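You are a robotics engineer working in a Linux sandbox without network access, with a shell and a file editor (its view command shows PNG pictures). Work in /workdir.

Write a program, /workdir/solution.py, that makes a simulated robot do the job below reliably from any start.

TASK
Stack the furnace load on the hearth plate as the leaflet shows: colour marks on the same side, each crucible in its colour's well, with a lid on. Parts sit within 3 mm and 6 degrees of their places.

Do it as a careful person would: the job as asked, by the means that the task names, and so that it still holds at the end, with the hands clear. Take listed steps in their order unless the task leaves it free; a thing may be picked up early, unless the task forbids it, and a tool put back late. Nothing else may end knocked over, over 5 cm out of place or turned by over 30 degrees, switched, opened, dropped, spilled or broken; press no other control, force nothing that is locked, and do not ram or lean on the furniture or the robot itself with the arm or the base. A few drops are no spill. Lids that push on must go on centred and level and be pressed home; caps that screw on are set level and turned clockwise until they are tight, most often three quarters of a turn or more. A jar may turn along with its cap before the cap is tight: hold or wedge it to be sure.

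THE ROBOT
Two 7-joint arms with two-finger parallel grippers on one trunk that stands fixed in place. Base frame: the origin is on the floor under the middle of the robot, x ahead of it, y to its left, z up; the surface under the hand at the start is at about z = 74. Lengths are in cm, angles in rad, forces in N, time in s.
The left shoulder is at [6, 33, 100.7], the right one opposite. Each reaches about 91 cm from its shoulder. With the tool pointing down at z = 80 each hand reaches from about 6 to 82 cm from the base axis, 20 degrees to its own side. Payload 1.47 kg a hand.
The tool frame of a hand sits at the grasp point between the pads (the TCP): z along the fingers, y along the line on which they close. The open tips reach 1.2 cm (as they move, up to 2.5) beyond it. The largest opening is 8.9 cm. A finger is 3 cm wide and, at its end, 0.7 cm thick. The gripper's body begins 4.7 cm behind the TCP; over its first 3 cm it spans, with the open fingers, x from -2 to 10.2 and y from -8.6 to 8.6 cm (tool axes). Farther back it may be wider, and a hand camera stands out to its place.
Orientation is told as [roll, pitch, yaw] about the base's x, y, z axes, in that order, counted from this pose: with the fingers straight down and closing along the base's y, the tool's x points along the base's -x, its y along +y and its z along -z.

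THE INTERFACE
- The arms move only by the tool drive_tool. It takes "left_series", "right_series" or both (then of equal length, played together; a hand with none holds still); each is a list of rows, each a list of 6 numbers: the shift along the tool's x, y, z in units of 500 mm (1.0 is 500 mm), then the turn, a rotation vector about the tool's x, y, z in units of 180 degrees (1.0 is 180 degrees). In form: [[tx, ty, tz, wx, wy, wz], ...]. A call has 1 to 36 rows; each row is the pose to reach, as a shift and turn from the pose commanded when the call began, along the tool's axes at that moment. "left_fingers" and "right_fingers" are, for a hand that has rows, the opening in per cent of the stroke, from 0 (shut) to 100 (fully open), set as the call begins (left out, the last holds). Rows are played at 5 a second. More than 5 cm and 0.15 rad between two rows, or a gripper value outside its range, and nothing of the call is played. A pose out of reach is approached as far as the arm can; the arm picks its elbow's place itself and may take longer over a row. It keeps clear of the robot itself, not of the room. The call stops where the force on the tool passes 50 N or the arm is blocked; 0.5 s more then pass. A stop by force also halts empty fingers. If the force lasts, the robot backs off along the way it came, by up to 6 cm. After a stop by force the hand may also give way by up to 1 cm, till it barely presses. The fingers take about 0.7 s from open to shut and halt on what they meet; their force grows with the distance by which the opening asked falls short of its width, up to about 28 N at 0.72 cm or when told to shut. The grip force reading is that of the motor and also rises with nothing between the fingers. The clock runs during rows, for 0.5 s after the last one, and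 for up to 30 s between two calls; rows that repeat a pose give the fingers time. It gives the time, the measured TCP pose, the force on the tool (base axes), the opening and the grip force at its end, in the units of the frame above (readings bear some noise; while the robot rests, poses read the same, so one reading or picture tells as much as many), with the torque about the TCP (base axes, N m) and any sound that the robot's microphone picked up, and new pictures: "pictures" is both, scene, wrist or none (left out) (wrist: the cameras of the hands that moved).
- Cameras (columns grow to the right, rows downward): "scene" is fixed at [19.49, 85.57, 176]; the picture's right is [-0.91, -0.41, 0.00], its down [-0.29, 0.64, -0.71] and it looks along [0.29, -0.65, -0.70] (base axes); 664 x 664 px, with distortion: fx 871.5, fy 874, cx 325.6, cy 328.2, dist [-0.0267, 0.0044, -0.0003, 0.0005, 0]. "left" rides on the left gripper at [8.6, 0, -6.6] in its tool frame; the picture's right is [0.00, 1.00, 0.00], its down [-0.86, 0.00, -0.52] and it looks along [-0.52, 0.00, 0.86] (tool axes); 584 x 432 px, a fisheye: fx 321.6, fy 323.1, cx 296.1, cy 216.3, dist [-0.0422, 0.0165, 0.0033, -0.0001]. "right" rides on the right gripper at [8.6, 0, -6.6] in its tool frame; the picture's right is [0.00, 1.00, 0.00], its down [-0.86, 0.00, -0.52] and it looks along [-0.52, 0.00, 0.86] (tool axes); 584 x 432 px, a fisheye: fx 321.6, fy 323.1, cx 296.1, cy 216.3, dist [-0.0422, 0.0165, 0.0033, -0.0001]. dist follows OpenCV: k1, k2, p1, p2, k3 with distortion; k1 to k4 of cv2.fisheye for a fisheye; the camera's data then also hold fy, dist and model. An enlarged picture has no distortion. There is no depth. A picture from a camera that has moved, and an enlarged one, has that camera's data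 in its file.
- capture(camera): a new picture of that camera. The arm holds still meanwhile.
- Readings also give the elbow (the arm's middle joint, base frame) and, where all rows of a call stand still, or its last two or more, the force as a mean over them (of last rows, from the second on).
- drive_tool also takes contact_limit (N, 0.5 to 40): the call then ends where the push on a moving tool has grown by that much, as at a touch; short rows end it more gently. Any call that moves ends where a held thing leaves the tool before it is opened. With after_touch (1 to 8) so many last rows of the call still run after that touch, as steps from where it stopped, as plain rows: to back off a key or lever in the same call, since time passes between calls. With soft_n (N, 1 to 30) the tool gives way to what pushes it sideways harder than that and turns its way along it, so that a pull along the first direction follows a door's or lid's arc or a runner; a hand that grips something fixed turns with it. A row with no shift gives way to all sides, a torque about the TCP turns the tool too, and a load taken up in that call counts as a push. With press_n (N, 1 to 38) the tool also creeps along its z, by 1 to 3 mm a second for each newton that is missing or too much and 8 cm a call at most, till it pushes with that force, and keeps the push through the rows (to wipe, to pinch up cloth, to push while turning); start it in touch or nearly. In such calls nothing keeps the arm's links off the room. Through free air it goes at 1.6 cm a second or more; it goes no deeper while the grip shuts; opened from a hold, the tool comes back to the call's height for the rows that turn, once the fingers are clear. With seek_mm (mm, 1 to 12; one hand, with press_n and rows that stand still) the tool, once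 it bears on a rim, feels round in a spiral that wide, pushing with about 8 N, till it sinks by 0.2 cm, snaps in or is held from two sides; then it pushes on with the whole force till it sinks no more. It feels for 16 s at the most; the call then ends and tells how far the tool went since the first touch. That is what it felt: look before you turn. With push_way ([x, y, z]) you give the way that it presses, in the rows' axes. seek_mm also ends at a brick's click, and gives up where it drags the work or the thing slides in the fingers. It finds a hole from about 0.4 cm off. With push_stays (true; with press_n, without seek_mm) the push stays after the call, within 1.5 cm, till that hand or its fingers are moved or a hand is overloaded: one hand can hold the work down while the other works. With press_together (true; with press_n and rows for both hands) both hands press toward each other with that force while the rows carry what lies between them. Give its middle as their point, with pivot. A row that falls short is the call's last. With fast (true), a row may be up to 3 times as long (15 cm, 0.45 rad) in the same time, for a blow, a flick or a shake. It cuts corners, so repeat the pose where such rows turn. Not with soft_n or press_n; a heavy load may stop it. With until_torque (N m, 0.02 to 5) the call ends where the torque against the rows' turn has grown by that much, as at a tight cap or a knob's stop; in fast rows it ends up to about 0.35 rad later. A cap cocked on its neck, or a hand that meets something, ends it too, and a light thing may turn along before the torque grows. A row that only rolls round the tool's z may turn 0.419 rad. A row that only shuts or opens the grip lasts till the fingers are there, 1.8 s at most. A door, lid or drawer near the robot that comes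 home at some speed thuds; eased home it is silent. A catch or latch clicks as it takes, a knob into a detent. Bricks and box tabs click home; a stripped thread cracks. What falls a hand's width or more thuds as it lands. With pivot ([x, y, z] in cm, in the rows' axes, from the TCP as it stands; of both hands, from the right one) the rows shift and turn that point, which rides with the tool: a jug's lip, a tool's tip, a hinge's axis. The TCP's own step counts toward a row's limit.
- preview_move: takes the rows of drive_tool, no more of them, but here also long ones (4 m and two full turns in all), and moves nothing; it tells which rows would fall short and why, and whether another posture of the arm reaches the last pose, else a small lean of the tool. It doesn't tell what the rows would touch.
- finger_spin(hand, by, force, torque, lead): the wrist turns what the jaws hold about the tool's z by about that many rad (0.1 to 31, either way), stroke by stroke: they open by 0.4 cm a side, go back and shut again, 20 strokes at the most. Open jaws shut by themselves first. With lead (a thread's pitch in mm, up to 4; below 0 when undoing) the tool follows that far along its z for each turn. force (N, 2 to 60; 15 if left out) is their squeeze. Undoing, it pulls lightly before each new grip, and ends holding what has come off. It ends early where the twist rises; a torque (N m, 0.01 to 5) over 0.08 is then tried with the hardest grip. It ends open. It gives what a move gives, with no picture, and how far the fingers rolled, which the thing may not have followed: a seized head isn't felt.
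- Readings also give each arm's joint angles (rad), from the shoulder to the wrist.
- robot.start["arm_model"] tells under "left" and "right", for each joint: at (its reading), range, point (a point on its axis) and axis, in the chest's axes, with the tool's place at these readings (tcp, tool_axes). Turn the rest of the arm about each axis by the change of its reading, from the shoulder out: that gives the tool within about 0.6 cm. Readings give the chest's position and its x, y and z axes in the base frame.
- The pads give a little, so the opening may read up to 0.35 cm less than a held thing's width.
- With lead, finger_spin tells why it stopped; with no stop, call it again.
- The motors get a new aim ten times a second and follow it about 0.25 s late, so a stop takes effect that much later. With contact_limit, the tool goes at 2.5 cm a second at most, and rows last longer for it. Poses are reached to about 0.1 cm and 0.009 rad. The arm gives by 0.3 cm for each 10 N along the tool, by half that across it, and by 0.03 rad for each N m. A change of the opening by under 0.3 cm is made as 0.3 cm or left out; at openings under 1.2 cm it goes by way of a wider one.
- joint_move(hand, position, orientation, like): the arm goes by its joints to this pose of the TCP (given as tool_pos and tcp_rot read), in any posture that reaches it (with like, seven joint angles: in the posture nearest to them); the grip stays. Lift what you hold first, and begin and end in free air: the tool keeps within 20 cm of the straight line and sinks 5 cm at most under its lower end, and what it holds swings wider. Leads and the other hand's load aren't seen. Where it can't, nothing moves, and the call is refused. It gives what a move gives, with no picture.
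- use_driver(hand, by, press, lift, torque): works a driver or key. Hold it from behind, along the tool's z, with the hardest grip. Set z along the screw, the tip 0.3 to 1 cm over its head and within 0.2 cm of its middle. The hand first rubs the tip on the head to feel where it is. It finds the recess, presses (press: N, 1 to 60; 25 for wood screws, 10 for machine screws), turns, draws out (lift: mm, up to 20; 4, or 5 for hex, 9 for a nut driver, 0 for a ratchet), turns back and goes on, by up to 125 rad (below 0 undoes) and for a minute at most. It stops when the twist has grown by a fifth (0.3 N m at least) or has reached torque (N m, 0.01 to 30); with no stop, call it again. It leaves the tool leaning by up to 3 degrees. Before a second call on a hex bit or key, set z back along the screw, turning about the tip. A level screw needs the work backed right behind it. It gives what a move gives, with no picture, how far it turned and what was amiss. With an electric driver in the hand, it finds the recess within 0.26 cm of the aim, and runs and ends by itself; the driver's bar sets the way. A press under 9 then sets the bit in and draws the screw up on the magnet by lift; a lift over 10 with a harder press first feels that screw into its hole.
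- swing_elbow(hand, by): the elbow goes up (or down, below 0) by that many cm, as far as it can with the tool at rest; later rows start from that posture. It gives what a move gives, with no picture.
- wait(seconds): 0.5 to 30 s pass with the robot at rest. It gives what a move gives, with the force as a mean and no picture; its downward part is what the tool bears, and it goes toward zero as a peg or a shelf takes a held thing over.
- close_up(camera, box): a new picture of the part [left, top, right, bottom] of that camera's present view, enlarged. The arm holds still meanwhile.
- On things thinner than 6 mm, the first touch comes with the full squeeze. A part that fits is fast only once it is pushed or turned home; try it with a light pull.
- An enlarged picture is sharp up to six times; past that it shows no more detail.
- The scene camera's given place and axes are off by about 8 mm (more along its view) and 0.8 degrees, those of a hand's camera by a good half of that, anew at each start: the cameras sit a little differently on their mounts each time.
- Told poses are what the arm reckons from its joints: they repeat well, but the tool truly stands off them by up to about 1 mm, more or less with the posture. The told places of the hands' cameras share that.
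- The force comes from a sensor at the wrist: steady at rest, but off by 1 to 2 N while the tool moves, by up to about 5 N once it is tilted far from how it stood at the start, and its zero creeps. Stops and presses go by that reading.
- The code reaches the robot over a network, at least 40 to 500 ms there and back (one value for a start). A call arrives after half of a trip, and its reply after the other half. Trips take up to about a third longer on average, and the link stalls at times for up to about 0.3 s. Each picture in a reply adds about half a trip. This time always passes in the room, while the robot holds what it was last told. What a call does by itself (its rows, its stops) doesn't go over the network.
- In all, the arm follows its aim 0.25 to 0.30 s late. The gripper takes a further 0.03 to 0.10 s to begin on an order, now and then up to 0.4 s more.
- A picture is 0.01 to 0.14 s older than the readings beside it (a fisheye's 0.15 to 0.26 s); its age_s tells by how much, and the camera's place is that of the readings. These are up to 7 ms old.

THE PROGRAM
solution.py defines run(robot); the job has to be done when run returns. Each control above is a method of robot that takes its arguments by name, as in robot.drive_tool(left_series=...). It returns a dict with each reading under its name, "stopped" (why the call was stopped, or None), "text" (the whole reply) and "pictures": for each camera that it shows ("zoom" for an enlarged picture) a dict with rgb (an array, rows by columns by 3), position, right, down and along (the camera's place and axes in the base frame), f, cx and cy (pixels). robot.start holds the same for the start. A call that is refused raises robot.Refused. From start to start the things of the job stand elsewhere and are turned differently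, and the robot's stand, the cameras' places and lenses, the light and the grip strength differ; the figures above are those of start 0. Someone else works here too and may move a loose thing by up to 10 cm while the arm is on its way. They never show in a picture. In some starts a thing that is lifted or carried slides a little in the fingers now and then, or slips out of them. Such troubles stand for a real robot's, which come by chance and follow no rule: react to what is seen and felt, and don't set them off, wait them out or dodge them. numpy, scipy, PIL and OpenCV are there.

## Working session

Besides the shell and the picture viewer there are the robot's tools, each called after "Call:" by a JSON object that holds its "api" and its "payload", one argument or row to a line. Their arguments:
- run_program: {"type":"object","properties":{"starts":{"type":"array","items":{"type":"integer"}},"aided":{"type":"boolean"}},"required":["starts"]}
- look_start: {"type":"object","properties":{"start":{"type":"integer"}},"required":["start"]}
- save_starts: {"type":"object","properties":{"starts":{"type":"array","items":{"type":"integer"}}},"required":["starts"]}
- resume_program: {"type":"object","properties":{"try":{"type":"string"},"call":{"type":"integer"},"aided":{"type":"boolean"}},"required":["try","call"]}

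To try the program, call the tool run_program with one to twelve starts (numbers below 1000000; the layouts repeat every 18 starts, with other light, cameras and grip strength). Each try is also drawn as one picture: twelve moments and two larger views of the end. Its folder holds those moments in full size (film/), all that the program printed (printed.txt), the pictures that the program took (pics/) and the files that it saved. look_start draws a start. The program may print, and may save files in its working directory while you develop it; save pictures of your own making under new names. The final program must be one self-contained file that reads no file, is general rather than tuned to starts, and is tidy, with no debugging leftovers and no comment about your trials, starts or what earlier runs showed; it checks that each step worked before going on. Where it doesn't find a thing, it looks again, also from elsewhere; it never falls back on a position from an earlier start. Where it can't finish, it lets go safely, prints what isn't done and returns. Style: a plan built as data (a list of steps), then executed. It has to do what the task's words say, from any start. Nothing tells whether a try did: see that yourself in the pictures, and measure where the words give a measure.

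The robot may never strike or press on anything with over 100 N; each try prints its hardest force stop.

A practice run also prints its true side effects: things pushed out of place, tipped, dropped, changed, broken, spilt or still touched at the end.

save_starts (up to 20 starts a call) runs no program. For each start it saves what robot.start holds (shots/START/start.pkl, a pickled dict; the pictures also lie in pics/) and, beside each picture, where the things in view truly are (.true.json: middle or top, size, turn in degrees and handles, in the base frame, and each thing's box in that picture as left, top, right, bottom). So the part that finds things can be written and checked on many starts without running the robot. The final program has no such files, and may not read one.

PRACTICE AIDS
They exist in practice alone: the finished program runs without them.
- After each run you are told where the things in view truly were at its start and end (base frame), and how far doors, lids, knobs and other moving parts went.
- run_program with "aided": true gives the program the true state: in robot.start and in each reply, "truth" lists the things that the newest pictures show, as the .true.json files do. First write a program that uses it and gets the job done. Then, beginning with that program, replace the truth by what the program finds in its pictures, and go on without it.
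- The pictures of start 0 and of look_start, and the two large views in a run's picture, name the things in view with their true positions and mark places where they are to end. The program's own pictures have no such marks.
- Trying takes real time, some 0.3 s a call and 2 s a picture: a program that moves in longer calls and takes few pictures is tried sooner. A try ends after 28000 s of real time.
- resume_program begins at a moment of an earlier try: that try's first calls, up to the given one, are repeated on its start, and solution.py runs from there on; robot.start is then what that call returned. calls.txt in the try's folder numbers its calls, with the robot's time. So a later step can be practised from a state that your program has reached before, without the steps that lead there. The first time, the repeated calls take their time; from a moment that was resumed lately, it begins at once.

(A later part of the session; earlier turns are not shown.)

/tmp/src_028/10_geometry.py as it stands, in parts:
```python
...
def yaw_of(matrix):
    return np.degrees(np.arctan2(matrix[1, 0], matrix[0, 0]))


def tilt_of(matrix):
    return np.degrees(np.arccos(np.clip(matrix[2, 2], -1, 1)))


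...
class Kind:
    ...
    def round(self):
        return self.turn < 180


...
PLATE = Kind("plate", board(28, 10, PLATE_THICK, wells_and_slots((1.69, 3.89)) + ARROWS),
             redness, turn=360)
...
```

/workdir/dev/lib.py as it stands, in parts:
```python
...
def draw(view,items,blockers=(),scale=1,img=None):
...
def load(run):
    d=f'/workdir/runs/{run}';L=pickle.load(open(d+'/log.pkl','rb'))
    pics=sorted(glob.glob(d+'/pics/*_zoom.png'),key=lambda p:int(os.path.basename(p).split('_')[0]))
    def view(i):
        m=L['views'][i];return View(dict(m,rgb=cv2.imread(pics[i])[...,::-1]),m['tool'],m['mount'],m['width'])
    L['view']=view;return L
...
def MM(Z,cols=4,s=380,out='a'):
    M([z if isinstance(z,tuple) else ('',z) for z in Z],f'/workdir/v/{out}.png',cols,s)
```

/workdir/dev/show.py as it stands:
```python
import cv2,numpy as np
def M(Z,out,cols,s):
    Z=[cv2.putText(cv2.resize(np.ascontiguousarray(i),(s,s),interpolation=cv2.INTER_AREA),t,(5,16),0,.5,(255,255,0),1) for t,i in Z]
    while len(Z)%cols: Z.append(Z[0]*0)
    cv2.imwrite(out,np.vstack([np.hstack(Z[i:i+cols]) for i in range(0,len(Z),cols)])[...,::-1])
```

Call:
{"api": "run_program", "payload": {
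  "starts": [100,101,102,103,104,105,106,107,108,109,110,111]
}}

```text
start 100: the program ran to its end; ended at 267 s after 114 calls; force stops 0; side effects: none; picture: runs/029_start100/film.png
truly, at the start (base frame, cm): hearth plate middle [59.8, -1.8, 75.5], turned 92.0 degrees; kiln shelf middle [71.5, -3.0, 75.1], turned -90.0 degrees; kiln prop middle [72.0, 31.7, 78.4], turned -109.0 degrees; kiln prop middle [70.2, -37.5, 78.4], turned -85.0 degrees; firing ring middle [65.0, 36.9, 75.0], turned -90.0 degrees; red powder crucible middle [72.5, 17.3, 76.4], turned -77.0 degrees; crucible lid middle [53.8, 28.9, 75.3], turned -134.0 degrees; green powder crucible middle [61.0, 30.4, 76.4], turned -20.0 degrees; crucible lid middle [65.0, 17.9, 75.5], turned -90.0 degrees; yellow powder crucible middle [64.4, -38.0, 76.4], turned -85.0 degrees; crucible lid middle [53.3, 22.7, 75.1], turned 100.0 degrees; blue powder crucible middle [57.1, -25.8, 76.4], turned -85.0 degrees; crucible lid middle [58.5, 16.1, 75.6], turned -126.0 degrees; black powder crucible middle [69.7, 22.9, 76.4], turned -44.0 degrees; crucible lid middle [58.2, -38.6, 75.5], turned -85.0 degrees; pink powder crucible middle [59.4, 25.5, 76.4], turned -23.0 degrees
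truly, at the end (base frame, cm): hearth plate middle [59.8, -1.8, 75.5], turned 92.0 degrees; kiln shelf middle [71.5, -3.0, 75.1], turned -90.0 degrees; kiln prop middle [72.0, 31.7, 78.4], turned -109.0 degrees; kiln prop middle [70.2, -37.5, 78.4], turned -85.0 degrees; firing ring middle [65.0, 36.9, 75.0], turned -90.0 degrees; red powder crucible middle [72.5, 17.3, 76.4], turned -77.0 degrees; crucible lid middle [53.8, 28.9, 75.3], turned -134.0 degrees; green powder crucible middle [61.0, 30.4, 76.4], turned -20.0 degrees; crucible lid middle [65.0, 17.9, 75.5], turned -90.0 degrees; yellow powder crucible middle [64.4, -38.0, 76.4], turned -85.0 degrees; crucible lid middle [53.3, 22.7, 75.1], turned 100.0 degrees; blue powder crucible middle [57.1, -25.8, 76.4], turned -85.0 degrees; crucible lid middle [58.5, 16.1, 75.6], turned -126.0 degrees; black powder crucible middle [69.7, 22.9, 76.4], turned -44.0 degrees; crucible lid middle [58.2, -38.6, 75.5], turned -85.0 degrees; pink powder crucible middle [59.4, 25.5, 76.4], turned -23.0 degrees
calibrate the left camera: the plate was not seen from all sides
calibrate the left camera: the plate was not seen from all sides
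calibrate the left camera: the plate was not seen from all sides
calibrate the left camera: the plate was not seen from all sides
calibrate the left camera: the plate was not seen from all sides
calibrate the left camera: the plate was not seen from all sides
calibrate the left camera: the plate was not seen from all sides
calibrate the left camera: the plate was not seen from all sides
Giving up (the plate was not seen from all sides). Not done: find the plate, calibrate the left camera, calibrate the right camera, find the parts, first prop, second prop, firing ring, red crucible, green crucible, yellow crucible, blue crucible, lid of the red crucible, lid of the green crucible, lid of the yellow crucible, lid of the blue crucible, inspect the lower tier, shelf, black crucible, pink crucible, purple crucible, orange crucible, lid of the black crucible, lid of the pink crucible, lid of the purple crucible, lid of the orange crucible, inspect the upper tier, take the hands away

start 101: the program ran to its end; ended at 848 s after 421 calls; force stops 0; side effects: none; picture: runs/029_start101/film.png
truly, at the start (base frame, cm): hearth plate middle [63.5, -8.3, 75.5], turned -88.0 degrees; kiln shelf middle [76.5, -8.0, 75.1], turned -90.0 degrees; kiln prop middle [71.4, 23.1, 78.4], turned -96.0 degrees; kiln prop middle [73.9, -40.7, 78.4], turned -89.0 degrees; firing ring middle [70.0, 31.9, 75.0], turned -90.0 degrees; red powder crucible middle [71.7, 18.0, 76.4], turned -161.0 degrees; crucible lid middle [66.5, 26.2, 75.5], turned -94.0 degrees; green powder crucible middle [77.4, 25.9, 76.4], turned -165.0 degrees; crucible lid middle [70.0, 12.9, 75.5], turned -90.0 degrees; yellow powder crucible middle [68.1, -40.8, 76.4], turned -89.0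 degrees; crucible lid middle [76.2, 19.3, 75.5], turned -90.0 degrees; blue powder crucible middle [61.7, -28.1, 76.4], turned -89.0 degrees; crucible lid middle [76.2, 12.9, 75.5], turned -90.0 degrees; black powder crucible middle [63.8, 12.9, 76.4], turned -90.0 degrees; crucible lid middle [61.9, -40.9, 75.5], turned -89.0 degrees; pink powder crucible middle [58.5, 24.6, 76.0], turned -50.0 degrees
truly, at the end (base frame, cm): hearth plate middle [63.5, -8.3, 75.5], turned -88.0 degrees; kiln shelf middle [63.5, -8.2, 82.7], turned -88.0 degrees; kiln prop middle [63.0, 3.3, 79.2], turned -88.0 degrees; kiln prop middle [64.0, -19.8, 79.2], turned -88.0 degrees; firing ring middle [59.9, -8.4, 76.6], turned -132.0 degrees; red powder crucible middle [63.2, -1.1, 77.5], turned 96.0 degrees; crucible lid middle [63.3, -1.1, 86.7], turned -107.0 degrees; green powder crucible middle [63.5, -5.9, 77.5], turned 95.0 degrees; crucible lid middle [63.2, -1.2, 79.6], turned -132.0 degrees; yellow powder crucible middle [63.6, -10.6, 77.5], turned -148.0 degrees; crucible lid middle [63.6, -10.6, 86.7], turned -91.0 degrees; blue powder crucible middle [63.8, -15.5, 77.5], turned -28.0 degrees; crucible lid middle [63.8, -15.4, 86.7], turned -121.0 degrees; black powder crucible middle [63.3, -1.1, 84.6], turned -87.0 degrees; crucible lid middle [63.5, -5.8, 86.7], turned -12.0 degrees; pink powder crucible middle [63.5, -5.9, 84.6], turned -110.0 degrees
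lid of the purple crucible: the part cannot be placed as it is held
lid of the purple crucible: the part cannot be placed as it is held

start 102: the program ran to its end; ended at 279 s after 112 calls; force stops 0; side effects: none; picture: runs/029_start102/film.png
truly, at the start (base frame, cm): hearth plate middle [63.8, -1.8, 75.5], turned -88.0 degrees; kiln shelf middle [76.5, -3.0, 75.1], turned -90.0 degrees; kiln prop middle [76.1, 24.1, 78.4], turned -163.0 degrees; kiln prop middle [75.5, -37.2, 78.4], turned -94.0 degrees; firing ring middle [70.0, 36.9, 75.0], turned -90.0 degrees; red powder crucible middle [58.6, 30.6, 76.0], turned 157.0 degrees; crucible lid middle [68.8, 24.8, 75.5], turned 55.0 degrees; green powder crucible middle [77.6, 31.3, 76.4], turned -116.0 degrees; crucible lid middle [70.0, 17.9, 75.5], turned -90.0 degrees; yellow powder crucible middle [69.7, -36.9, 76.4], turned -94.0 degrees; crucible lid middle [65.3, 19.0, 75.5], turned 80.0 degrees; blue powder crucible middle [64.3, -23.7, 76.4], turned -94.0 degrees; crucible lid middle [76.0, 16.1, 75.6], turned -94.0 degrees; black powder crucible middle [58.4, 22.3, 76.0], turned -129.0 degrees; crucible lid middle [63.5, -36.4, 75.5], turned -94.0 degrees; pink powder crucible middle [68.2, 30.6, 76.4], turned -107.0 degrees
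truly, at the end (base frame, cm): hearth plate middle [63.8, -1.8, 75.5], turned -88.0 degrees; kiln shelf middle [76.5, -3.0, 75.1], turned -90.0 degrees; kiln prop middle [76.1, 24.1, 78.4], turned -163.0 degrees; kiln prop middle [75.5, -37.2, 78.4], turned -94.0 degrees; firing ring middle [70.0, 36.9, 75.0], turned -90.0 degrees; red powder crucible middle [58.6, 30.6, 76.0], turned 157.0 degrees; crucible lid middle [68.8, 24.8, 75.5], turned 55.0 degrees; green powder crucible middle [77.6, 31.3, 76.4], turned -116.0 degrees; crucible lid middle [70.0, 17.9, 75.5], turned -90.0 degrees; yellow powder crucible middle [69.7, -36.9, 76.4], turned -94.0 degrees; crucible lid middle [65.3, 19.0, 75.5], turned 80.0 degrees; blue powder crucible middle [64.3, -23.7, 76.4], turned -94.0 degrees; crucible lid middle [76.0, 16.1, 75.6], turned -94.0 degrees; black powder crucible middle [58.4, 22.3, 76.0], turned -129.0 degrees; crucible lid middle [63.5, -36.4, 75.5], turned -94.0 degrees; pink powder crucible middle [68.2, 30.6, 76.4], turned -107.0 degrees
calibrate the left camera: the plate was not seen from all sides
calibrate the left camera: the plate was not seen from all sides
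calibrate the left camera: the plate was not seen from all sides
calibrate the left camera: the plate was not seen from all sides
calibrate the left camera: the plate was not seen from all sides
calibrate the left camera: the plate was not seen from all sides
calibrate the left camera: the plate was not seen from all sides
calibrate the left camera: the plate was not seen from all sides
Giving up (the plate was not seen from all sides). Not done: find the plate, calibrate the left camera, calibrate the right camera, find the parts, first prop, second prop, firing ring, red crucible, green crucible, yellow crucible, blue crucible, lid of the red crucible, lid of the green crucible, lid of the yellow crucible, lid of the blue crucible, inspect the lower tier, shelf, black crucible, pink crucible, purple crucible, orange crucible, lid of the black crucible, lid of the pink crucible, lid of the purple crucible, lid of the orange crucible, inspect the upper tier, take the hands away

start 103: the program ran to its end; ended at 786 s after 395 calls; force stops 0; side effects: none; picture: runs/029_start103/film.png
truly, at the start (base frame, cm): hearth plate middle [62.6, -12.2, 75.5], turned -91.0 degrees; kiln shelf middle [76.5, -13.0, 75.1], turned -90.0 degrees; kiln prop middle [75.8, 20.7, 78.4], turned -90.0 degrees; kiln prop middle [74.2, -47.0, 78.4], turned -90.0 degrees; firing ring middle [70.0, 26.9, 75.0], turned -90.0 degrees; red powder crucible middle [75.9, 16.4, 76.4], turned -156.0 degrees; crucible lid middle [63.8, 14.3, 75.5], turned -90.0 degrees; green powder crucible middle [61.7, 19.5, 76.4], turned -162.0 degrees; crucible lid middle [72.0, 6.2, 75.6], turned 34.0 degrees; yellow powder crucible middle [68.4, -47.0, 76.4], turned -90.0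 degrees; crucible lid middle [78.1, 7.3, 75.5], turned 174.0 degrees; blue powder crucible middle [62.2, -34.2, 76.4], turned -90.0 degrees; crucible lid middle [58.8, 11.9, 75.3], turned 143.0 degrees; black powder crucible middle [63.8, 7.9, 76.4], turned -90.0 degrees; crucible lid middle [62.2, -47.0, 75.5], turned -90.0 degrees; pink powder crucible middle [70.0, 20.7, 76.4], turned -90.0 degrees
truly, at the end (base frame, cm): hearth plate middle [62.6, -12.2, 75.5], turned -91.0 degrees; kiln shelf middle [62.7, -12.2, 82.7], turned -91.0 degrees; kiln prop middle [62.8, -0.6, 79.2], turned -91.0 degrees; kiln prop middle [62.5, -23.8, 79.2], turned -91.0 degrees; firing ring middle [59.1, -12.1, 76.6], turned -121.0 degrees; red powder crucible middle [62.8, -5.0, 77.5], turned 130.0 degrees; crucible lid middle [62.8, -14.6, 86.7], turned -119.0 degrees; green powder crucible middle [62.7, -9.9, 77.5], turned 153.0 degrees; crucible lid middle [62.6, -9.8, 86.7], turned 17.0 degrees; yellow powder crucible middle [62.7, -14.6, 77.5], turned -15.0 degrees; crucible lid middle [62.6, -19.3, 86.7], turned 144.0 degrees; blue powder crucible middle [62.6, -19.4, 77.5], turned -16.0 degrees; crucible lid middle [62.8, -5.0, 79.6], turned 129.0 degrees; black powder crucible middle [62.9, -5.0, 84.6], turned -78.0 degrees; crucible lid middle [62.9, -5.0, 86.7], turned -61.0 degrees; pink powder crucible middle [62.7, -9.8, 84.6], turned -152.0 degrees

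start 104: the program ran to its end; ended at 834 s after 412 calls; force stops 0; side effects: none; picture: runs/029_start104/film.png
truly, at the start (base frame, cm): hearth plate middle [57.8, 5.9, 75.5], turned -98.0 degrees; kiln shelf middle [71.5, 7.0, 75.1], turned -90.0 degrees; kiln prop middle [69.5, 39.0, 78.4], turned 157.0 degrees; kiln prop middle [69.9, -27.8, 78.4], turned -94.0 degrees; firing ring middle [65.0, 46.9, 75.0], turned -90.0 degrees; red powder crucible middle [65.0, 34.3, 76.4], turned -90.0 degrees; crucible lid middle [58.8, 34.3, 75.5], turned -90.0 degrees; green powder crucible middle [58.8, 40.7, 76.4], turned -90.0 degrees; crucible lid middle [70.3, 32.7, 75.5], turned -53.0 degrees; yellow powder crucible middle [64.1, -27.5, 76.4], turned -94.0 degrees; crucible lid middle [53.8, 26.3, 75.3], turned 146.0 degrees; blue powder crucible middle [58.7, -14.3, 76.4], turned -94.0 degrees; crucible lid middle [71.2, 27.9, 75.5], turned -90.0 degrees; black powder crucible middle [64.2, 28.7, 76.4], turned -70.0 degrees; crucible lid middle [57.9, -27.1, 75.5], turned -94.0 degrees; pink powder crucible middle [65.0, 40.7, 76.4], turned -90.0 degrees
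truly, at the end (base frame, cm): hearth plate middle [57.8, 5.9, 75.5], turned -98.0 degrees; kiln shelf middle [57.9, 5.9, 82.7], turned -98.0 degrees; kiln prop middle [59.5, 17.3, 79.2], turned 82.0 degrees; kiln prop middle [56.3, -5.6, 79.2], turned -98.0 degrees; firing ring middle [54.3, 6.3, 76.6], turned -128.0 degrees; red powder crucible middle [58.9, 13.0, 77.5], turned -127.0 degrees; crucible lid middle [58.9, 13.0, 79.6], turned -99.0 degrees; green powder crucible middle [58.3, 8.2, 77.5], turned -53.0 degrees; crucible lid middle [58.2, 8.2, 86.7], turned -135.0 degrees; yellow powder crucible middle [57.6, 3.6, 77.5], turned 17.0 degrees; crucible lid middle [57.0, -1.2, 86.7], turned -161.0 degrees; blue powder crucible middle [56.9, -1.2, 77.5], turned -58.0 degrees; crucible lid middle [59.0, 13.0, 86.7], turned -127.0 degrees; black powder crucible middle [58.9, 13.0, 84.6], turned -88.0 degrees; crucible lid middle [57.7, 3.6, 86.7], turned -26.0 degrees; pink powder crucible middle [58.3, 8.3, 84.6], turned -161.0 degrees
firing ring: the part is not between the fingers

start 105: the program ran to its end; ended at 799 s after 397 calls; force stops 0; side effects: none; picture: runs/029_start105/film.png
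truly, at the start (base frame, cm): hearth plate middle [56.2, -7.2, 75.5], turned -85.0 degrees; kiln shelf middle [71.5, -8.0, 75.1], turned -90.0 degrees; kiln prop middle [70.9, 25.5, 78.4], turned -90.0 degrees; kiln prop middle [70.0, -40.8, 78.4], turned -91.0 degrees; firing ring middle [65.1, 31.7, 75.0], turned -90.0 degrees; red powder crucible middle [63.5, 18.7, 76.4], turned 20.0 degrees; crucible lid middle [65.7, 26.4, 75.5], turned -10.0 degrees; green powder crucible middle [58.9, 25.6, 76.4], turned -90.0 degrees; crucible lid middle [65.0, 12.7, 75.5], turned -90.0 degrees; yellow powder crucible middle [64.2, -40.7, 76.4], turned -91.0 degrees; crucible lid middle [70.1, 21.6, 75.5], turned -166.0 degrees; blue powder crucible middle [58.2, -27.8, 76.4], turned -91.0 degrees; crucible lid middle [73.5, 10.8, 75.6], turned 134.0 degrees; black powder crucible middle [53.3, 25.2, 76.0], turned 28.0 degrees; crucible lid middle [58.0, -40.6, 75.5], turned -91.0 degrees; pink powder crucible middle [58.1, 13.0, 76.4], turned 54.0 degrees
truly, at the end (base frame, cm): hearth plate middle [56.2, -7.2, 75.5], turned -85.0 degrees; kiln shelf middle [56.2, -7.2, 82.7], turned -85.0 degrees; kiln prop middle [55.2, 4.3, 79.2], turned -85.0 degrees; kiln prop middle [57.1, -18.7, 79.2], turned -85.0 degrees; firing ring middle [52.6, -7.4, 76.6], turned -84.0 degrees; red powder crucible middle [55.6, 0.0, 77.5], turned -34.0 degrees; crucible lid middle [56.1, -4.8, 86.7], turned -66.0 degrees; green powder crucible middle [56.0, -4.8, 77.5], turned 169.0 degrees; crucible lid middle [55.6, -0.1, 79.6], turned -130.0 degrees; yellow powder crucible middle [56.4, -9.6, 77.5], turned -146.0 degrees; crucible lid middle [55.6, 0.0, 86.7], turned 152.0 degrees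; blue powder crucible middle [56.7, -14.3, 77.5], turned -3.0 degrees; crucible lid middle [56.9, -14.3, 86.7], turned 140.0 degrees; black powder crucible middle [55.6, 0.0, 84.6], turned 5.0 degrees; crucible lid middle [56.5, -9.6, 86.7], turned -55.0 degrees; pink powder crucible middle [56.0, -4.8, 84.6], turned 60.0 degrees

start 106: the program ran to its end; ended at 859 s after 413 calls; force stops 0; side effects: none; picture: runs/029_start106/film.png
truly, at the start (base frame, cm): hearth plate middle [56.7, -4.6, 75.5], turned -89.0 degrees; kiln shelf middle [69.3, -3.6, 75.1], turned -94.0 degrees; kiln prop middle [73.5, 30.4, 78.4], turned 0.0 degrees; kiln prop middle [70.9, -37.4, 78.4], turned -87.0 degrees; firing ring middle [65.0, 36.9, 75.0], turned -90.0 degrees; red powder crucible middle [73.3, 24.1, 76.4], turned 128.0 degrees; crucible lid middle [58.8, 24.3, 75.5], turned -90.0 degrees; green powder crucible middle [58.8, 30.7, 76.4], turned -90.0 degrees; crucible lid middle [65.2, 16.2, 75.6], turned 71.0 degrees; yellow powder crucible middle [65.1, -37.7, 76.4], turned -87.0 degrees; crucible lid middle [53.8, 16.2, 75.3], turned -67.0 degrees; blue powder crucible middle [58.2, -25.3, 76.4], turned -87.0 degrees; crucible lid middle [73.5, 18.5, 75.6], turned 129.0 degrees; black powder crucible middle [53.2, 28.2, 76.0], turned -179.0 degrees; crucible lid middle [58.9, -38.1, 75.5], turned -87.0 degrees; pink powder crucible middle [63.5, 29.0, 76.4], turned 1.0 degrees
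truly, at the end (base frame, cm): hearth plate middle [56.7, -4.6, 75.5], turned -89.0 degrees; kiln shelf middle [56.8, -4.6, 82.7], turned -89.0 degrees; kiln prop middle [56.6, 7.1, 79.2], turned -89.0 degrees; kiln prop middle [57.0, -16.2, 79.2], turned -89.0 degrees; firing ring middle [53.1, -4.6, 76.6], turned -179.0 degrees; red powder crucible middle [56.7, 2.6, 77.5], turned 53.0 degrees; crucible lid middle [56.7, 2.6, 86.7], turned -89.0 degrees; green powder crucible middle [56.8, -2.2, 77.5], turned -150.0 degrees; crucible lid middle [56.7, 2.5, 79.6], turned 27.0 degrees; yellow powder crucible middle [56.8, -7.0, 77.5], turned -27.0 degrees; crucible lid middle [56.8, -2.2, 79.6], turned -5.0 degrees; blue powder crucible middle [56.9, -11.7, 77.5], turned -27.0 degrees; crucible lid middle [57.1, -11.7, 86.7], turned 70.0 degrees; black powder crucible middle [56.7, 2.6, 84.6], turned 150.0 degrees; crucible lid middle [56.9, -6.9, 86.7], turned -11.0 degrees; pink powder crucible middle [56.8, -2.2, 84.6], turned -56.0 degrees
lid of the yellow crucible: the part is not between the fingers

start 107: the program ran to its end; ended at 850 s after 406 calls; force stops 0; side effects: none; picture: runs/029_start107/film.png
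truly, at the start (base frame, cm): hearth plate middle [62.8, 2.1, 75.5], turned -83.0 degrees; kiln shelf middle [76.5, 2.0, 75.1], turned -90.0 degrees; kiln prop middle [75.8, 35.7, 78.4], turned -90.0 degrees; kiln prop middle [74.1, -32.2, 78.4], turned -97.0 degrees; firing ring middle [70.0, 41.9, 75.0], turned -90.0 degrees; red powder crucible middle [58.6, 23.9, 76.0], turned 101.0 degrees; crucible lid middle [64.7, 28.1, 75.5], turned -112.0 degrees; green powder crucible middle [64.7, 33.7, 76.4], turned -37.0 degrees; crucible lid middle [58.8, 33.8, 75.3], turned 12.0 degrees; yellow powder crucible middle [68.3, -31.5, 76.4], turned -97.0 degrees; crucible lid middle [74.4, 29.5, 75.5], turned -77.0 degrees; blue powder crucible middle [63.7, -18.1, 76.4], turned -97.0 degrees; crucible lid middle [72.2, 21.5, 75.5], turned 96.0 degrees; black powder crucible middle [66.0, 22.6, 76.4], turned -23.0 degrees; crucible lid middle [62.2, -30.8, 75.5], turned -97.0 degrees; pink powder crucible middle [70.0, 35.7, 76.4], turned -90.0 degrees
truly, at the end (base frame, cm): hearth plate middle [62.8, 2.1, 75.5], turned -83.0 degrees; kiln shelf middle [62.8, 2.1, 82.7], turned -83.0 degrees; kiln prop middle [61.5, 13.6, 79.2], turned -83.0 degrees; kiln prop middle [64.3, -9.4, 79.2], turned -83.0 degrees; firing ring middle [59.3, 1.7, 76.6], turned -144.0 degrees; red powder crucible middle [62.0, 9.2, 77.5], turned 48.0 degrees; crucible lid middle [62.6, 4.4, 79.6], turned -179.0 degrees; green powder crucible middle [62.6, 4.4, 77.5], turned -150.0 degrees; crucible lid middle [62.1, 9.2, 86.7], turned -12.0 degrees; yellow powder crucible middle [63.2, -0.3, 77.5], turned -29.0 degrees; crucible lid middle [63.2, -0.3, 79.6], turned -145.0 degrees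; blue powder crucible middle [63.8, -5.0, 77.5], turned -44.0 degrees; crucible lid middle [62.0, 9.2, 79.6], turned 118.0 degrees; black powder crucible middle [62.1, 9.2, 84.6], turned -2.0 degrees; crucible lid middle [63.8, -5.0, 79.6], turned 16.0 degrees; pink powder crucible middle [62.6, 4.4, 84.6], turned -142.0 degrees
lid of the yellow crucible: the fingers did not close on the part

start 108: the program ran to its end; ended at 797 s after 406 calls; force stops 0; side effects: none; picture: runs/029_start108/film.png
truly, at the start (base frame, cm): hearth plate middle [55.9, -3.4, 75.5], turned -93.0 degrees; kiln shelf middle [71.3, -2.2, 75.1], turned -91.0 degrees; kiln prop middle [70.8, 30.7, 78.4], turned -90.0 degrees; kiln prop middle [69.9, -37.9, 78.4], turned -93.0 degrees; firing ring middle [65.0, 36.9, 75.0], turned -90.0 degrees; red powder crucible middle [70.4, 17.6, 76.4], turned -87.0 degrees; crucible lid middle [53.2, 27.9, 75.1], turned 105.0 degrees; green powder crucible middle [58.8, 30.7, 76.4], turned -90.0 degrees; crucible lid middle [65.0, 17.9, 75.5], turned -90.0 degrees; yellow powder crucible middle [64.1, -37.6, 76.4], turned -93.0 degrees; crucible lid middle [53.8, 14.2, 75.3], turned -89.0 degrees; blue powder crucible middle [58.5, -24.5, 76.4], turned -93.0 degrees; crucible lid middle [72.1, 24.3, 75.5], turned 126.0 degrees; black powder crucible middle [65.8, 25.3, 76.4], turned 25.0 degrees; crucible lid middle [57.9, -37.3, 75.5], turned -93.0 degrees; pink powder crucible middle [59.3, 18.3, 76.4], turned 156.0 degrees
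truly, at the end (base frame, cm): hearth plate middle [55.9, -3.4, 75.5], turned -93.0 degrees; kiln shelf middle [56.0, -3.4, 82.7], turned -93.0 degrees; kiln prop middle [56.6, 8.2, 79.2], turned -93.0 degrees; kiln prop middle [55.3, -14.9, 79.2], turned -93.0 degrees; firing ring middle [52.4, -3.1, 76.6], turned -122.0 degrees; red powder crucible middle [56.4, 3.8, 77.5], turned -149.0 degrees; crucible lid middle [56.4, 3.9, 79.6], turned 42.0 degrees; green powder crucible middle [56.2, -1.0, 77.5], turned -155.0 degrees; crucible lid middle [56.5, 3.8, 86.7], turned -82.0 degrees; yellow powder crucible middle [55.9, -5.7, 77.5], turned -38.0 degrees; crucible lid middle [55.6, -10.5, 86.7], turned -137.0 degrees; blue powder crucible middle [55.6, -10.5, 77.5], turned -5.0 degrees; crucible lid middle [56.2, -1.1, 86.7], turned 48.0 degrees; black powder crucible middle [56.4, 3.8, 84.6], turned 0.0 degrees; crucible lid middle [55.9, -5.7, 86.7], turned -21.0 degrees; pink powder crucible middle [56.1, -1.0, 84.6], turned 108.0 degrees
lid of the red crucible: the part is not between the fingers

start 109: the program ran to its end; ended at 869 s after 400 calls; force stops 0; side effects: none; picture: runs/029_start109/film.png
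truly, at the start (base frame, cm): hearth plate middle [56.5, -7.3, 75.5], turned -95.0 degrees; kiln shelf middle [69.3, -6.9, 75.1], turned -89.0 degrees; kiln prop middle [70.8, 25.7, 78.4], turned -90.0 degrees; kiln prop middle [69.7, -42.0, 78.4], turned -93.0 degrees; firing ring middle [65.0, 31.9, 75.0], turned -90.0 degrees; red powder crucible middle [65.4, 12.0, 76.4], turned -148.0 degrees; crucible lid middle [53.3, 15.9, 75.1], turned 174.0 degrees; green powder crucible middle [65.3, 21.1, 76.4], turned 180.0 degrees; crucible lid middle [53.2, 26.7, 75.1], turned -61.0 degrees; yellow powder crucible middle [63.9, -41.7, 76.4], turned -93.0 degrees; crucible lid middle [71.2, 19.3, 75.5], turned -90.0 degrees; blue powder crucible middle [58.4, -28.6, 76.4], turned -93.0 degrees; crucible lid middle [60.2, 17.8, 75.5], turned -9.0 degrees; black powder crucible middle [58.7, 24.0, 76.4], turned 110.0 degrees; crucible lid middle [57.7, -41.4, 75.5], turned -93.0 degrees; pink powder crucible middle [65.0, 25.7, 76.4], turned -90.0 degrees
truly, at the end (base frame, cm): hearth plate middle [56.5, -7.3, 75.5], turned -95.0 degrees; kiln shelf middle [56.5, -7.4, 82.7], turned -95.0 degrees; kiln prop middle [57.5, 4.2, 79.2], turned -95.0 degrees; kiln prop middle [55.5, -18.8, 79.2], turned -95.0 degrees; firing ring middle [52.9, -6.9, 76.6], turned -124.0 degrees; red powder crucible middle [57.1, -0.2, 77.5], turned 147.0 degrees; crucible lid middle [57.1, -0.2, 79.6], turned -170.0 degrees; green powder crucible middle [56.7, -4.9, 77.5], turned 117.0 degrees; crucible lid middle [56.7, -5.1, 86.7], turned -140.0 degrees; yellow powder crucible middle [56.3, -9.6, 77.5], turned -22.0 degrees; crucible lid middle [57.2, -0.3, 86.7], turned -95.0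 degrees; blue powder crucible middle [55.9, -14.4, 77.5], turned -21.0 degrees; crucible lid middle [56.8, -4.9, 79.6], turned -52.0 degrees; black powder crucible middle [57.1, -0.2, 84.6], turned 91.0 degrees; crucible lid middle [56.0, -14.5, 86.7], turned -23.0 degrees; pink powder crucible middle [56.7, -5.0, 84.6], turned -154.0 degrees

start 110: the program ran to its end; ended at 814 s after 412 calls; force stops 0; side effects: none; picture: runs/029_start110/film.png
truly, at the start (base frame, cm): hearth plate middle [59.3, 3.8, 75.5], turned -88.0 degrees; kiln shelf middle [71.5, 2.0, 75.1], turned -90.0 degrees; kiln prop middle [63.4, 35.0, 78.4], turned -126.0 degrees; kiln prop middle [70.8, -31.4, 78.4], turned -85.0 degrees; firing ring middle [65.0, 41.9, 75.0], turned -90.0 degrees; red powder crucible middle [69.6, 35.1, 76.4], turned -4.0 degrees; crucible lid middle [53.8, 34.9, 75.3], turned -109.0 degrees; green powder crucible middle [53.4, 26.4, 76.0], turned 122.0 degrees; crucible lid middle [65.0, 22.9, 75.5], turned -90.0 degrees; yellow powder crucible middle [65.0, -31.9, 76.4], turned -85.0 degrees; crucible lid middle [68.1, 27.4, 75.5], turned -88.0 degrees; blue powder crucible middle [57.8, -19.6, 76.4], turned -85.0 degrees; crucible lid middle [71.2, 22.9, 75.5], turned -90.0 degrees; black powder crucible middle [58.8, 22.9, 76.4], turned -90.0 degrees; crucible lid middle [58.9, -32.4, 75.5], turned -85.0 degrees; pink powder crucible middle [59.3, 29.3, 76.4], turned 149.0 degrees
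truly, at the end (base frame, cm): hearth plate middle [59.3, 3.8, 75.5], turned -88.0 degrees; kiln shelf middle [59.3, 3.8, 82.8], turned -89.0 degrees; kiln prop middle [58.9, 15.4, 79.3], turned -88.0 degrees; kiln prop middle [59.6, -7.8, 79.3], turned -88.0 degrees; firing ring middle [55.8, 3.7, 76.6], turned -135.0 degrees; red powder crucible middle [59.1, 10.9, 77.5], turned -76.0 degrees; crucible lid middle [59.4, -3.4, 86.7], turned -177.0 degrees; green powder crucible middle [59.3, 6.1, 77.5], turned 8.0 degrees; crucible lid middle [59.1, 10.9, 79.6], turned -133.0 degrees; yellow powder crucible middle [59.4, 1.4, 77.5], turned 35.0 degrees; crucible lid middle [59.2, 11.0, 86.7], turned -101.0 degrees; blue powder crucible middle [59.5, -3.4, 77.5], turned -26.0 degrees; crucible lid middle [59.3, 6.0, 79.6], turned -71.0 degrees; black powder crucible middle [59.1, 10.9, 84.6], turned -62.0 degrees; crucible lid middle [59.4, 1.5, 86.7], turned -8.0 degrees; pink powder crucible middle [59.3, 6.2, 84.6], turned 97.0 degrees
lid of the orange crucible: the part does not go into its place

start 111: the program ran to its end; ended at 793 s after 401 calls; force stops 0; side effects: none; picture: runs/029_start111/film.png
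truly, at the start (base frame, cm): hearth plate middle [56.5, -2.0, 75.5], turned 71.0 degrees; kiln shelf middle [71.5, -3.0, 75.1], turned -90.0 degrees; kiln prop middle [70.8, 30.7, 78.4], turned -90.0 degrees; kiln prop middle [68.7, -35.8, 78.4], turned -90.0 degrees; firing ring middle [65.0, 36.9, 75.0], turned -90.0 degrees; red powder crucible middle [57.9, 17.9, 76.4], turned -161.0 degrees; crucible lid middle [58.8, 24.3, 75.5], turned -90.0 degrees; green powder crucible middle [58.8, 30.7, 76.4], turned -90.0 degrees; crucible lid middle [53.2, 23.7, 75.1], turned 23.0 degrees; yellow powder crucible middle [62.9, -35.8, 76.4], turned -90.0 degrees; crucible lid middle [71.2, 24.3, 75.5], turned -90.0 degrees; blue powder crucible middle [56.7, -23.0, 76.4], turned -90.0 degrees; crucible lid middle [71.2, 17.9, 75.5], turned -90.0 degrees; black powder crucible middle [64.7, 16.3, 76.4], turned -114.0 degrees; crucible lid middle [56.7, -35.8, 75.5], turned -90.0 degrees; pink powder crucible middle [65.0, 30.7, 76.4], turned -90.0 degrees
truly, at the end (base frame, cm): hearth plate middle [56.5, -2.0, 75.5], turned 71.0 degrees; kiln shelf middle [56.5, -2.0, 82.7], turned 71.0 degrees; kiln prop middle [60.2, 9.0, 79.2], turned -109.0 degrees; kiln prop middle [52.9, -12.9, 79.2], turned -109.0 degrees; firing ring middle [59.9, -3.1, 76.6], turned -153.0 degrees; red powder crucible middle [54.3, -8.8, 77.5], turned -92.0 degrees; crucible lid middle [58.9, 4.9, 79.6], turned -154.0 degrees; green powder crucible middle [55.7, -4.3, 77.5], turned -170.0 degrees; crucible lid middle [57.3, 0.3, 86.7], turned 5.0 degrees; yellow powder crucible middle [57.3, 0.4, 77.5], turned 9.0 degrees; crucible lid middle [58.9, 4.9, 86.7], turned -107.0 degrees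; blue powder crucible middle [58.8, 4.9, 77.5], turned -58.0 degrees; crucible lid middle [57.4, 0.4, 79.6], turned -143.0 degrees; black powder crucible middle [54.3, -8.8, 84.6], turned 163.0 degrees; crucible lid middle [55.9, -4.2, 86.7], turned -47.0 degrees; pink powder crucible middle [55.8, -4.3, 84.6], turned -174.0 degrees
```

```bash
cd /workdir && cat > /tmp/a.py <<'E'
import sys; sys.path.insert(0,'dev')
from lib import *
Z=[]
for run in ('029_start100','029_start102'):
    L=load(run)
    for i in range(6):
        v=L['view'](i)
        F=[f for f in L['fits'] if f['view']==i]
        for f in F: print(run,i,f['who'][:2],f['start'][:3,3],round(yaw_of(f['start']),1),'->',f['pose'][:3,3],round(yaw_of(f['pose']),1),round(tilt_of(f['pose']),1),round(f['support'],2),round(f['share'],2))
        f=max(F,key=lambda f:f['support'])
        Z.append((f'{run[9:]} v{i}',draw(v,[(PLATE.shape,f['pose'])])))
MM(Z,4,480)
E
python /tmp/a.py; head -12 runs/029_start100/out.txt runs/029_start102/out.txt | cut -c1-200
```

```text
029_start100 0 ['find_plate', 'survey'] [60.   2.8 76. ] 95.0 -> [60.062  2.524 77.52 ] 91.6 0.1 0.57 1.0
029_start100 0 ['find_plate', 'survey'] [60.   2.8 76. ] -85.0 -> [60.067  2.519 77.531] -88.4 0.1 0.44 1.0
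029_start100 0 ['find_plate', 'survey'] [60.  -2.1 76. ] 90.0 -> [60.2   -2.274 77.493] 91.6 0.3 1.0 1.0
029_start100 0 ['find_plate', 'survey'] [60.  -2.1 76. ] -90.0 -> [60.201 -2.276 77.494] -88.4 0.3 0.73 1.0
029_start100 0 ['find_plate', 'survey'] [60. -7. 76.] 90.0 -> [60.331 -7.073 77.468] 91.6 0.6 0.54 1.0
029_start100 0 ['find_plate', 'survey'] [60. -7. 76.] -90.0 -> [60.336 -7.076 77.471] -88.4 0.6 0.42 1.0
029_start100 1 ['calibrate', 'calibrate'] [60.2   -2.274 77.493] 91.6 -> [60.698 -2.776 77.198] 91.5 0.9 0.36 1.0
029_start100 2 ['calibrate', 'calibrate'] [60.2   -2.274 77.493] 91.6 -> [60.018 -2.231 77.541] 91.7 0.4 1.0 0.99
029_start100 3 ['calibrate', 'calibrate'] [60.2   -2.274 77.493] 91.6 -> [60.456 -2.812 77.07 ] 91.4 0.2 0.96 1.0
029_start100 4 ['calibrate', 'calibrate'] [60.2   -2.274 77.493] 91.6 -> [59.465 -2.195 77.501] 91.7 0.5 1.0 1.0
029_start100 5 ['calibrate', 'calibrate'] [60.2   -2.274 77.493] 91.6 -> [60.07  -2.199 77.144] 91.4 0.5 0.33 0.98
029_start102 0 ['find_plate', 'survey'] [63.5 -0.7 76. ] 90.0 -> [63.323 -0.986 75.579] 91.7 0.2 0.74 1.0
029_start102 0 ['find_plate', 'survey'] [63.5 -0.7 76. ] -90.0 -> [63.329 -0.985 75.581] -88.3 0.3 1.0 1.0
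029_start102 0 ['find_plate', 'survey'] [63.5 -5.6 76. ] 90.0 -> [63.463 -5.794 75.562] 91.7 0.1 0.49 1.0
029_start102 0 ['find_plate', 'survey'] [63.5 -5.6 76. ] -90.0 -> [63.468 -5.789 75.569] -88.3 0.2 0.61 1.0
029_start102 0 ['find_plate', 'survey'] [62.8  3.5 76. ] 90.0 -> [63.178  3.808 75.598] 91.7 0.2 0.49 1.0
029_start102 0 ['find_plate', 'survey'] [62.8  3.5 76. ] -90.0 -> [63.185  3.814 75.581] -88.3 0.2 0.62 1.0
029_start102 1 ['calibrate', 'calibrate'] [63.329 -0.985 75.581] -88.3 -> [62.838 -1.568 76.081] -88.0 1.9 0.57 1.0
029_start102 2 ['calibrate', 'calibrate'] [63.329 -0.985 75.581] -88.3 -> [63.335 -1.045 75.559] -88.3 0.5 1.0 0.98
029_start102 3 ['calibrate', 'calibrate'] [63.329 -0.985 75.581] -88.3 -> [63.482 -0.826 75.849] -88.3 0.3 1.0 1.0
029_start102 4 ['calibrate', 'calibrate'] [63.329 -0.985 75.581] -88.3 -> [64.403 -1.222 75.618] -88.2 0.5 1.0 1.0
029_start102 5 ['calibrate', 'calibrate'] [63.329 -0.985 75.581] -88.3 -> [63.955 -1.218 76.073] -91.1 9.0 0.35 0.99
==> runs/029_start100/out.txt <==
   9.5   unwind left [ 16.  18. -53. 100.  15.  70. -11.]
  11.5    -> [-30.  12.  -0. 100.  -0.  68.  -0.] [51.94 60.01 98.01|30.1 0.2 0.1]
  20.9   unwind right [ 14.  17. -51. 100.  15.  69. -11.]
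  22.9    -> [-30.  12.  -1. 101.   0.  67.  -1.] [52.00 -60.04 97.91|-30.0 -0.3 0.0]
  22.9 == SURVEY
  27.2   plate [60.20 -2.27 77.49|91.6 0.0 0.0]
  49.9 !! calibrate the plate was not seen from all sides
  49.9 !! calibrate the plate was not seen from all sides
  49.9 == SURVEY
  57.2   plate [60.19 -2.23 77.52|91.6 0.0 0.0]
  79.8 !! calibrate the plate was not seen from all sides
  79.8 !! calibrate the plate was not seen from all sides

==> runs/029_start102/out.txt <==
   9.8   unwind left [ 10.  16. -46. 100.  12.  69.  -9.]
  11.8    -> [-31.  12.   1. 100.  -0.  68.  -1.] [52.10 60.04 97.96|29.8 0.1 0.0]
  18.8 == SURVEY
  23.1   plate [63.33 -0.98 75.58|-88.3 0.0 0.0]
  48.1 !! calibrate the plate was not seen from all sides
  48.1 !! calibrate the plate was not seen from all sides
  48.1 == SURVEY
  55.6   plate [63.38 -0.99 75.61|-88.3 0.0 0.0]
  80.2 !! calibrate the plate was not seen from all sides
  80.2 !! calibrate the plate was not seen from all sides
  80.2 == SURVEY
  87.7   plate [63.33 -0.96 75.58|-88.2 0.0 0.0]
```

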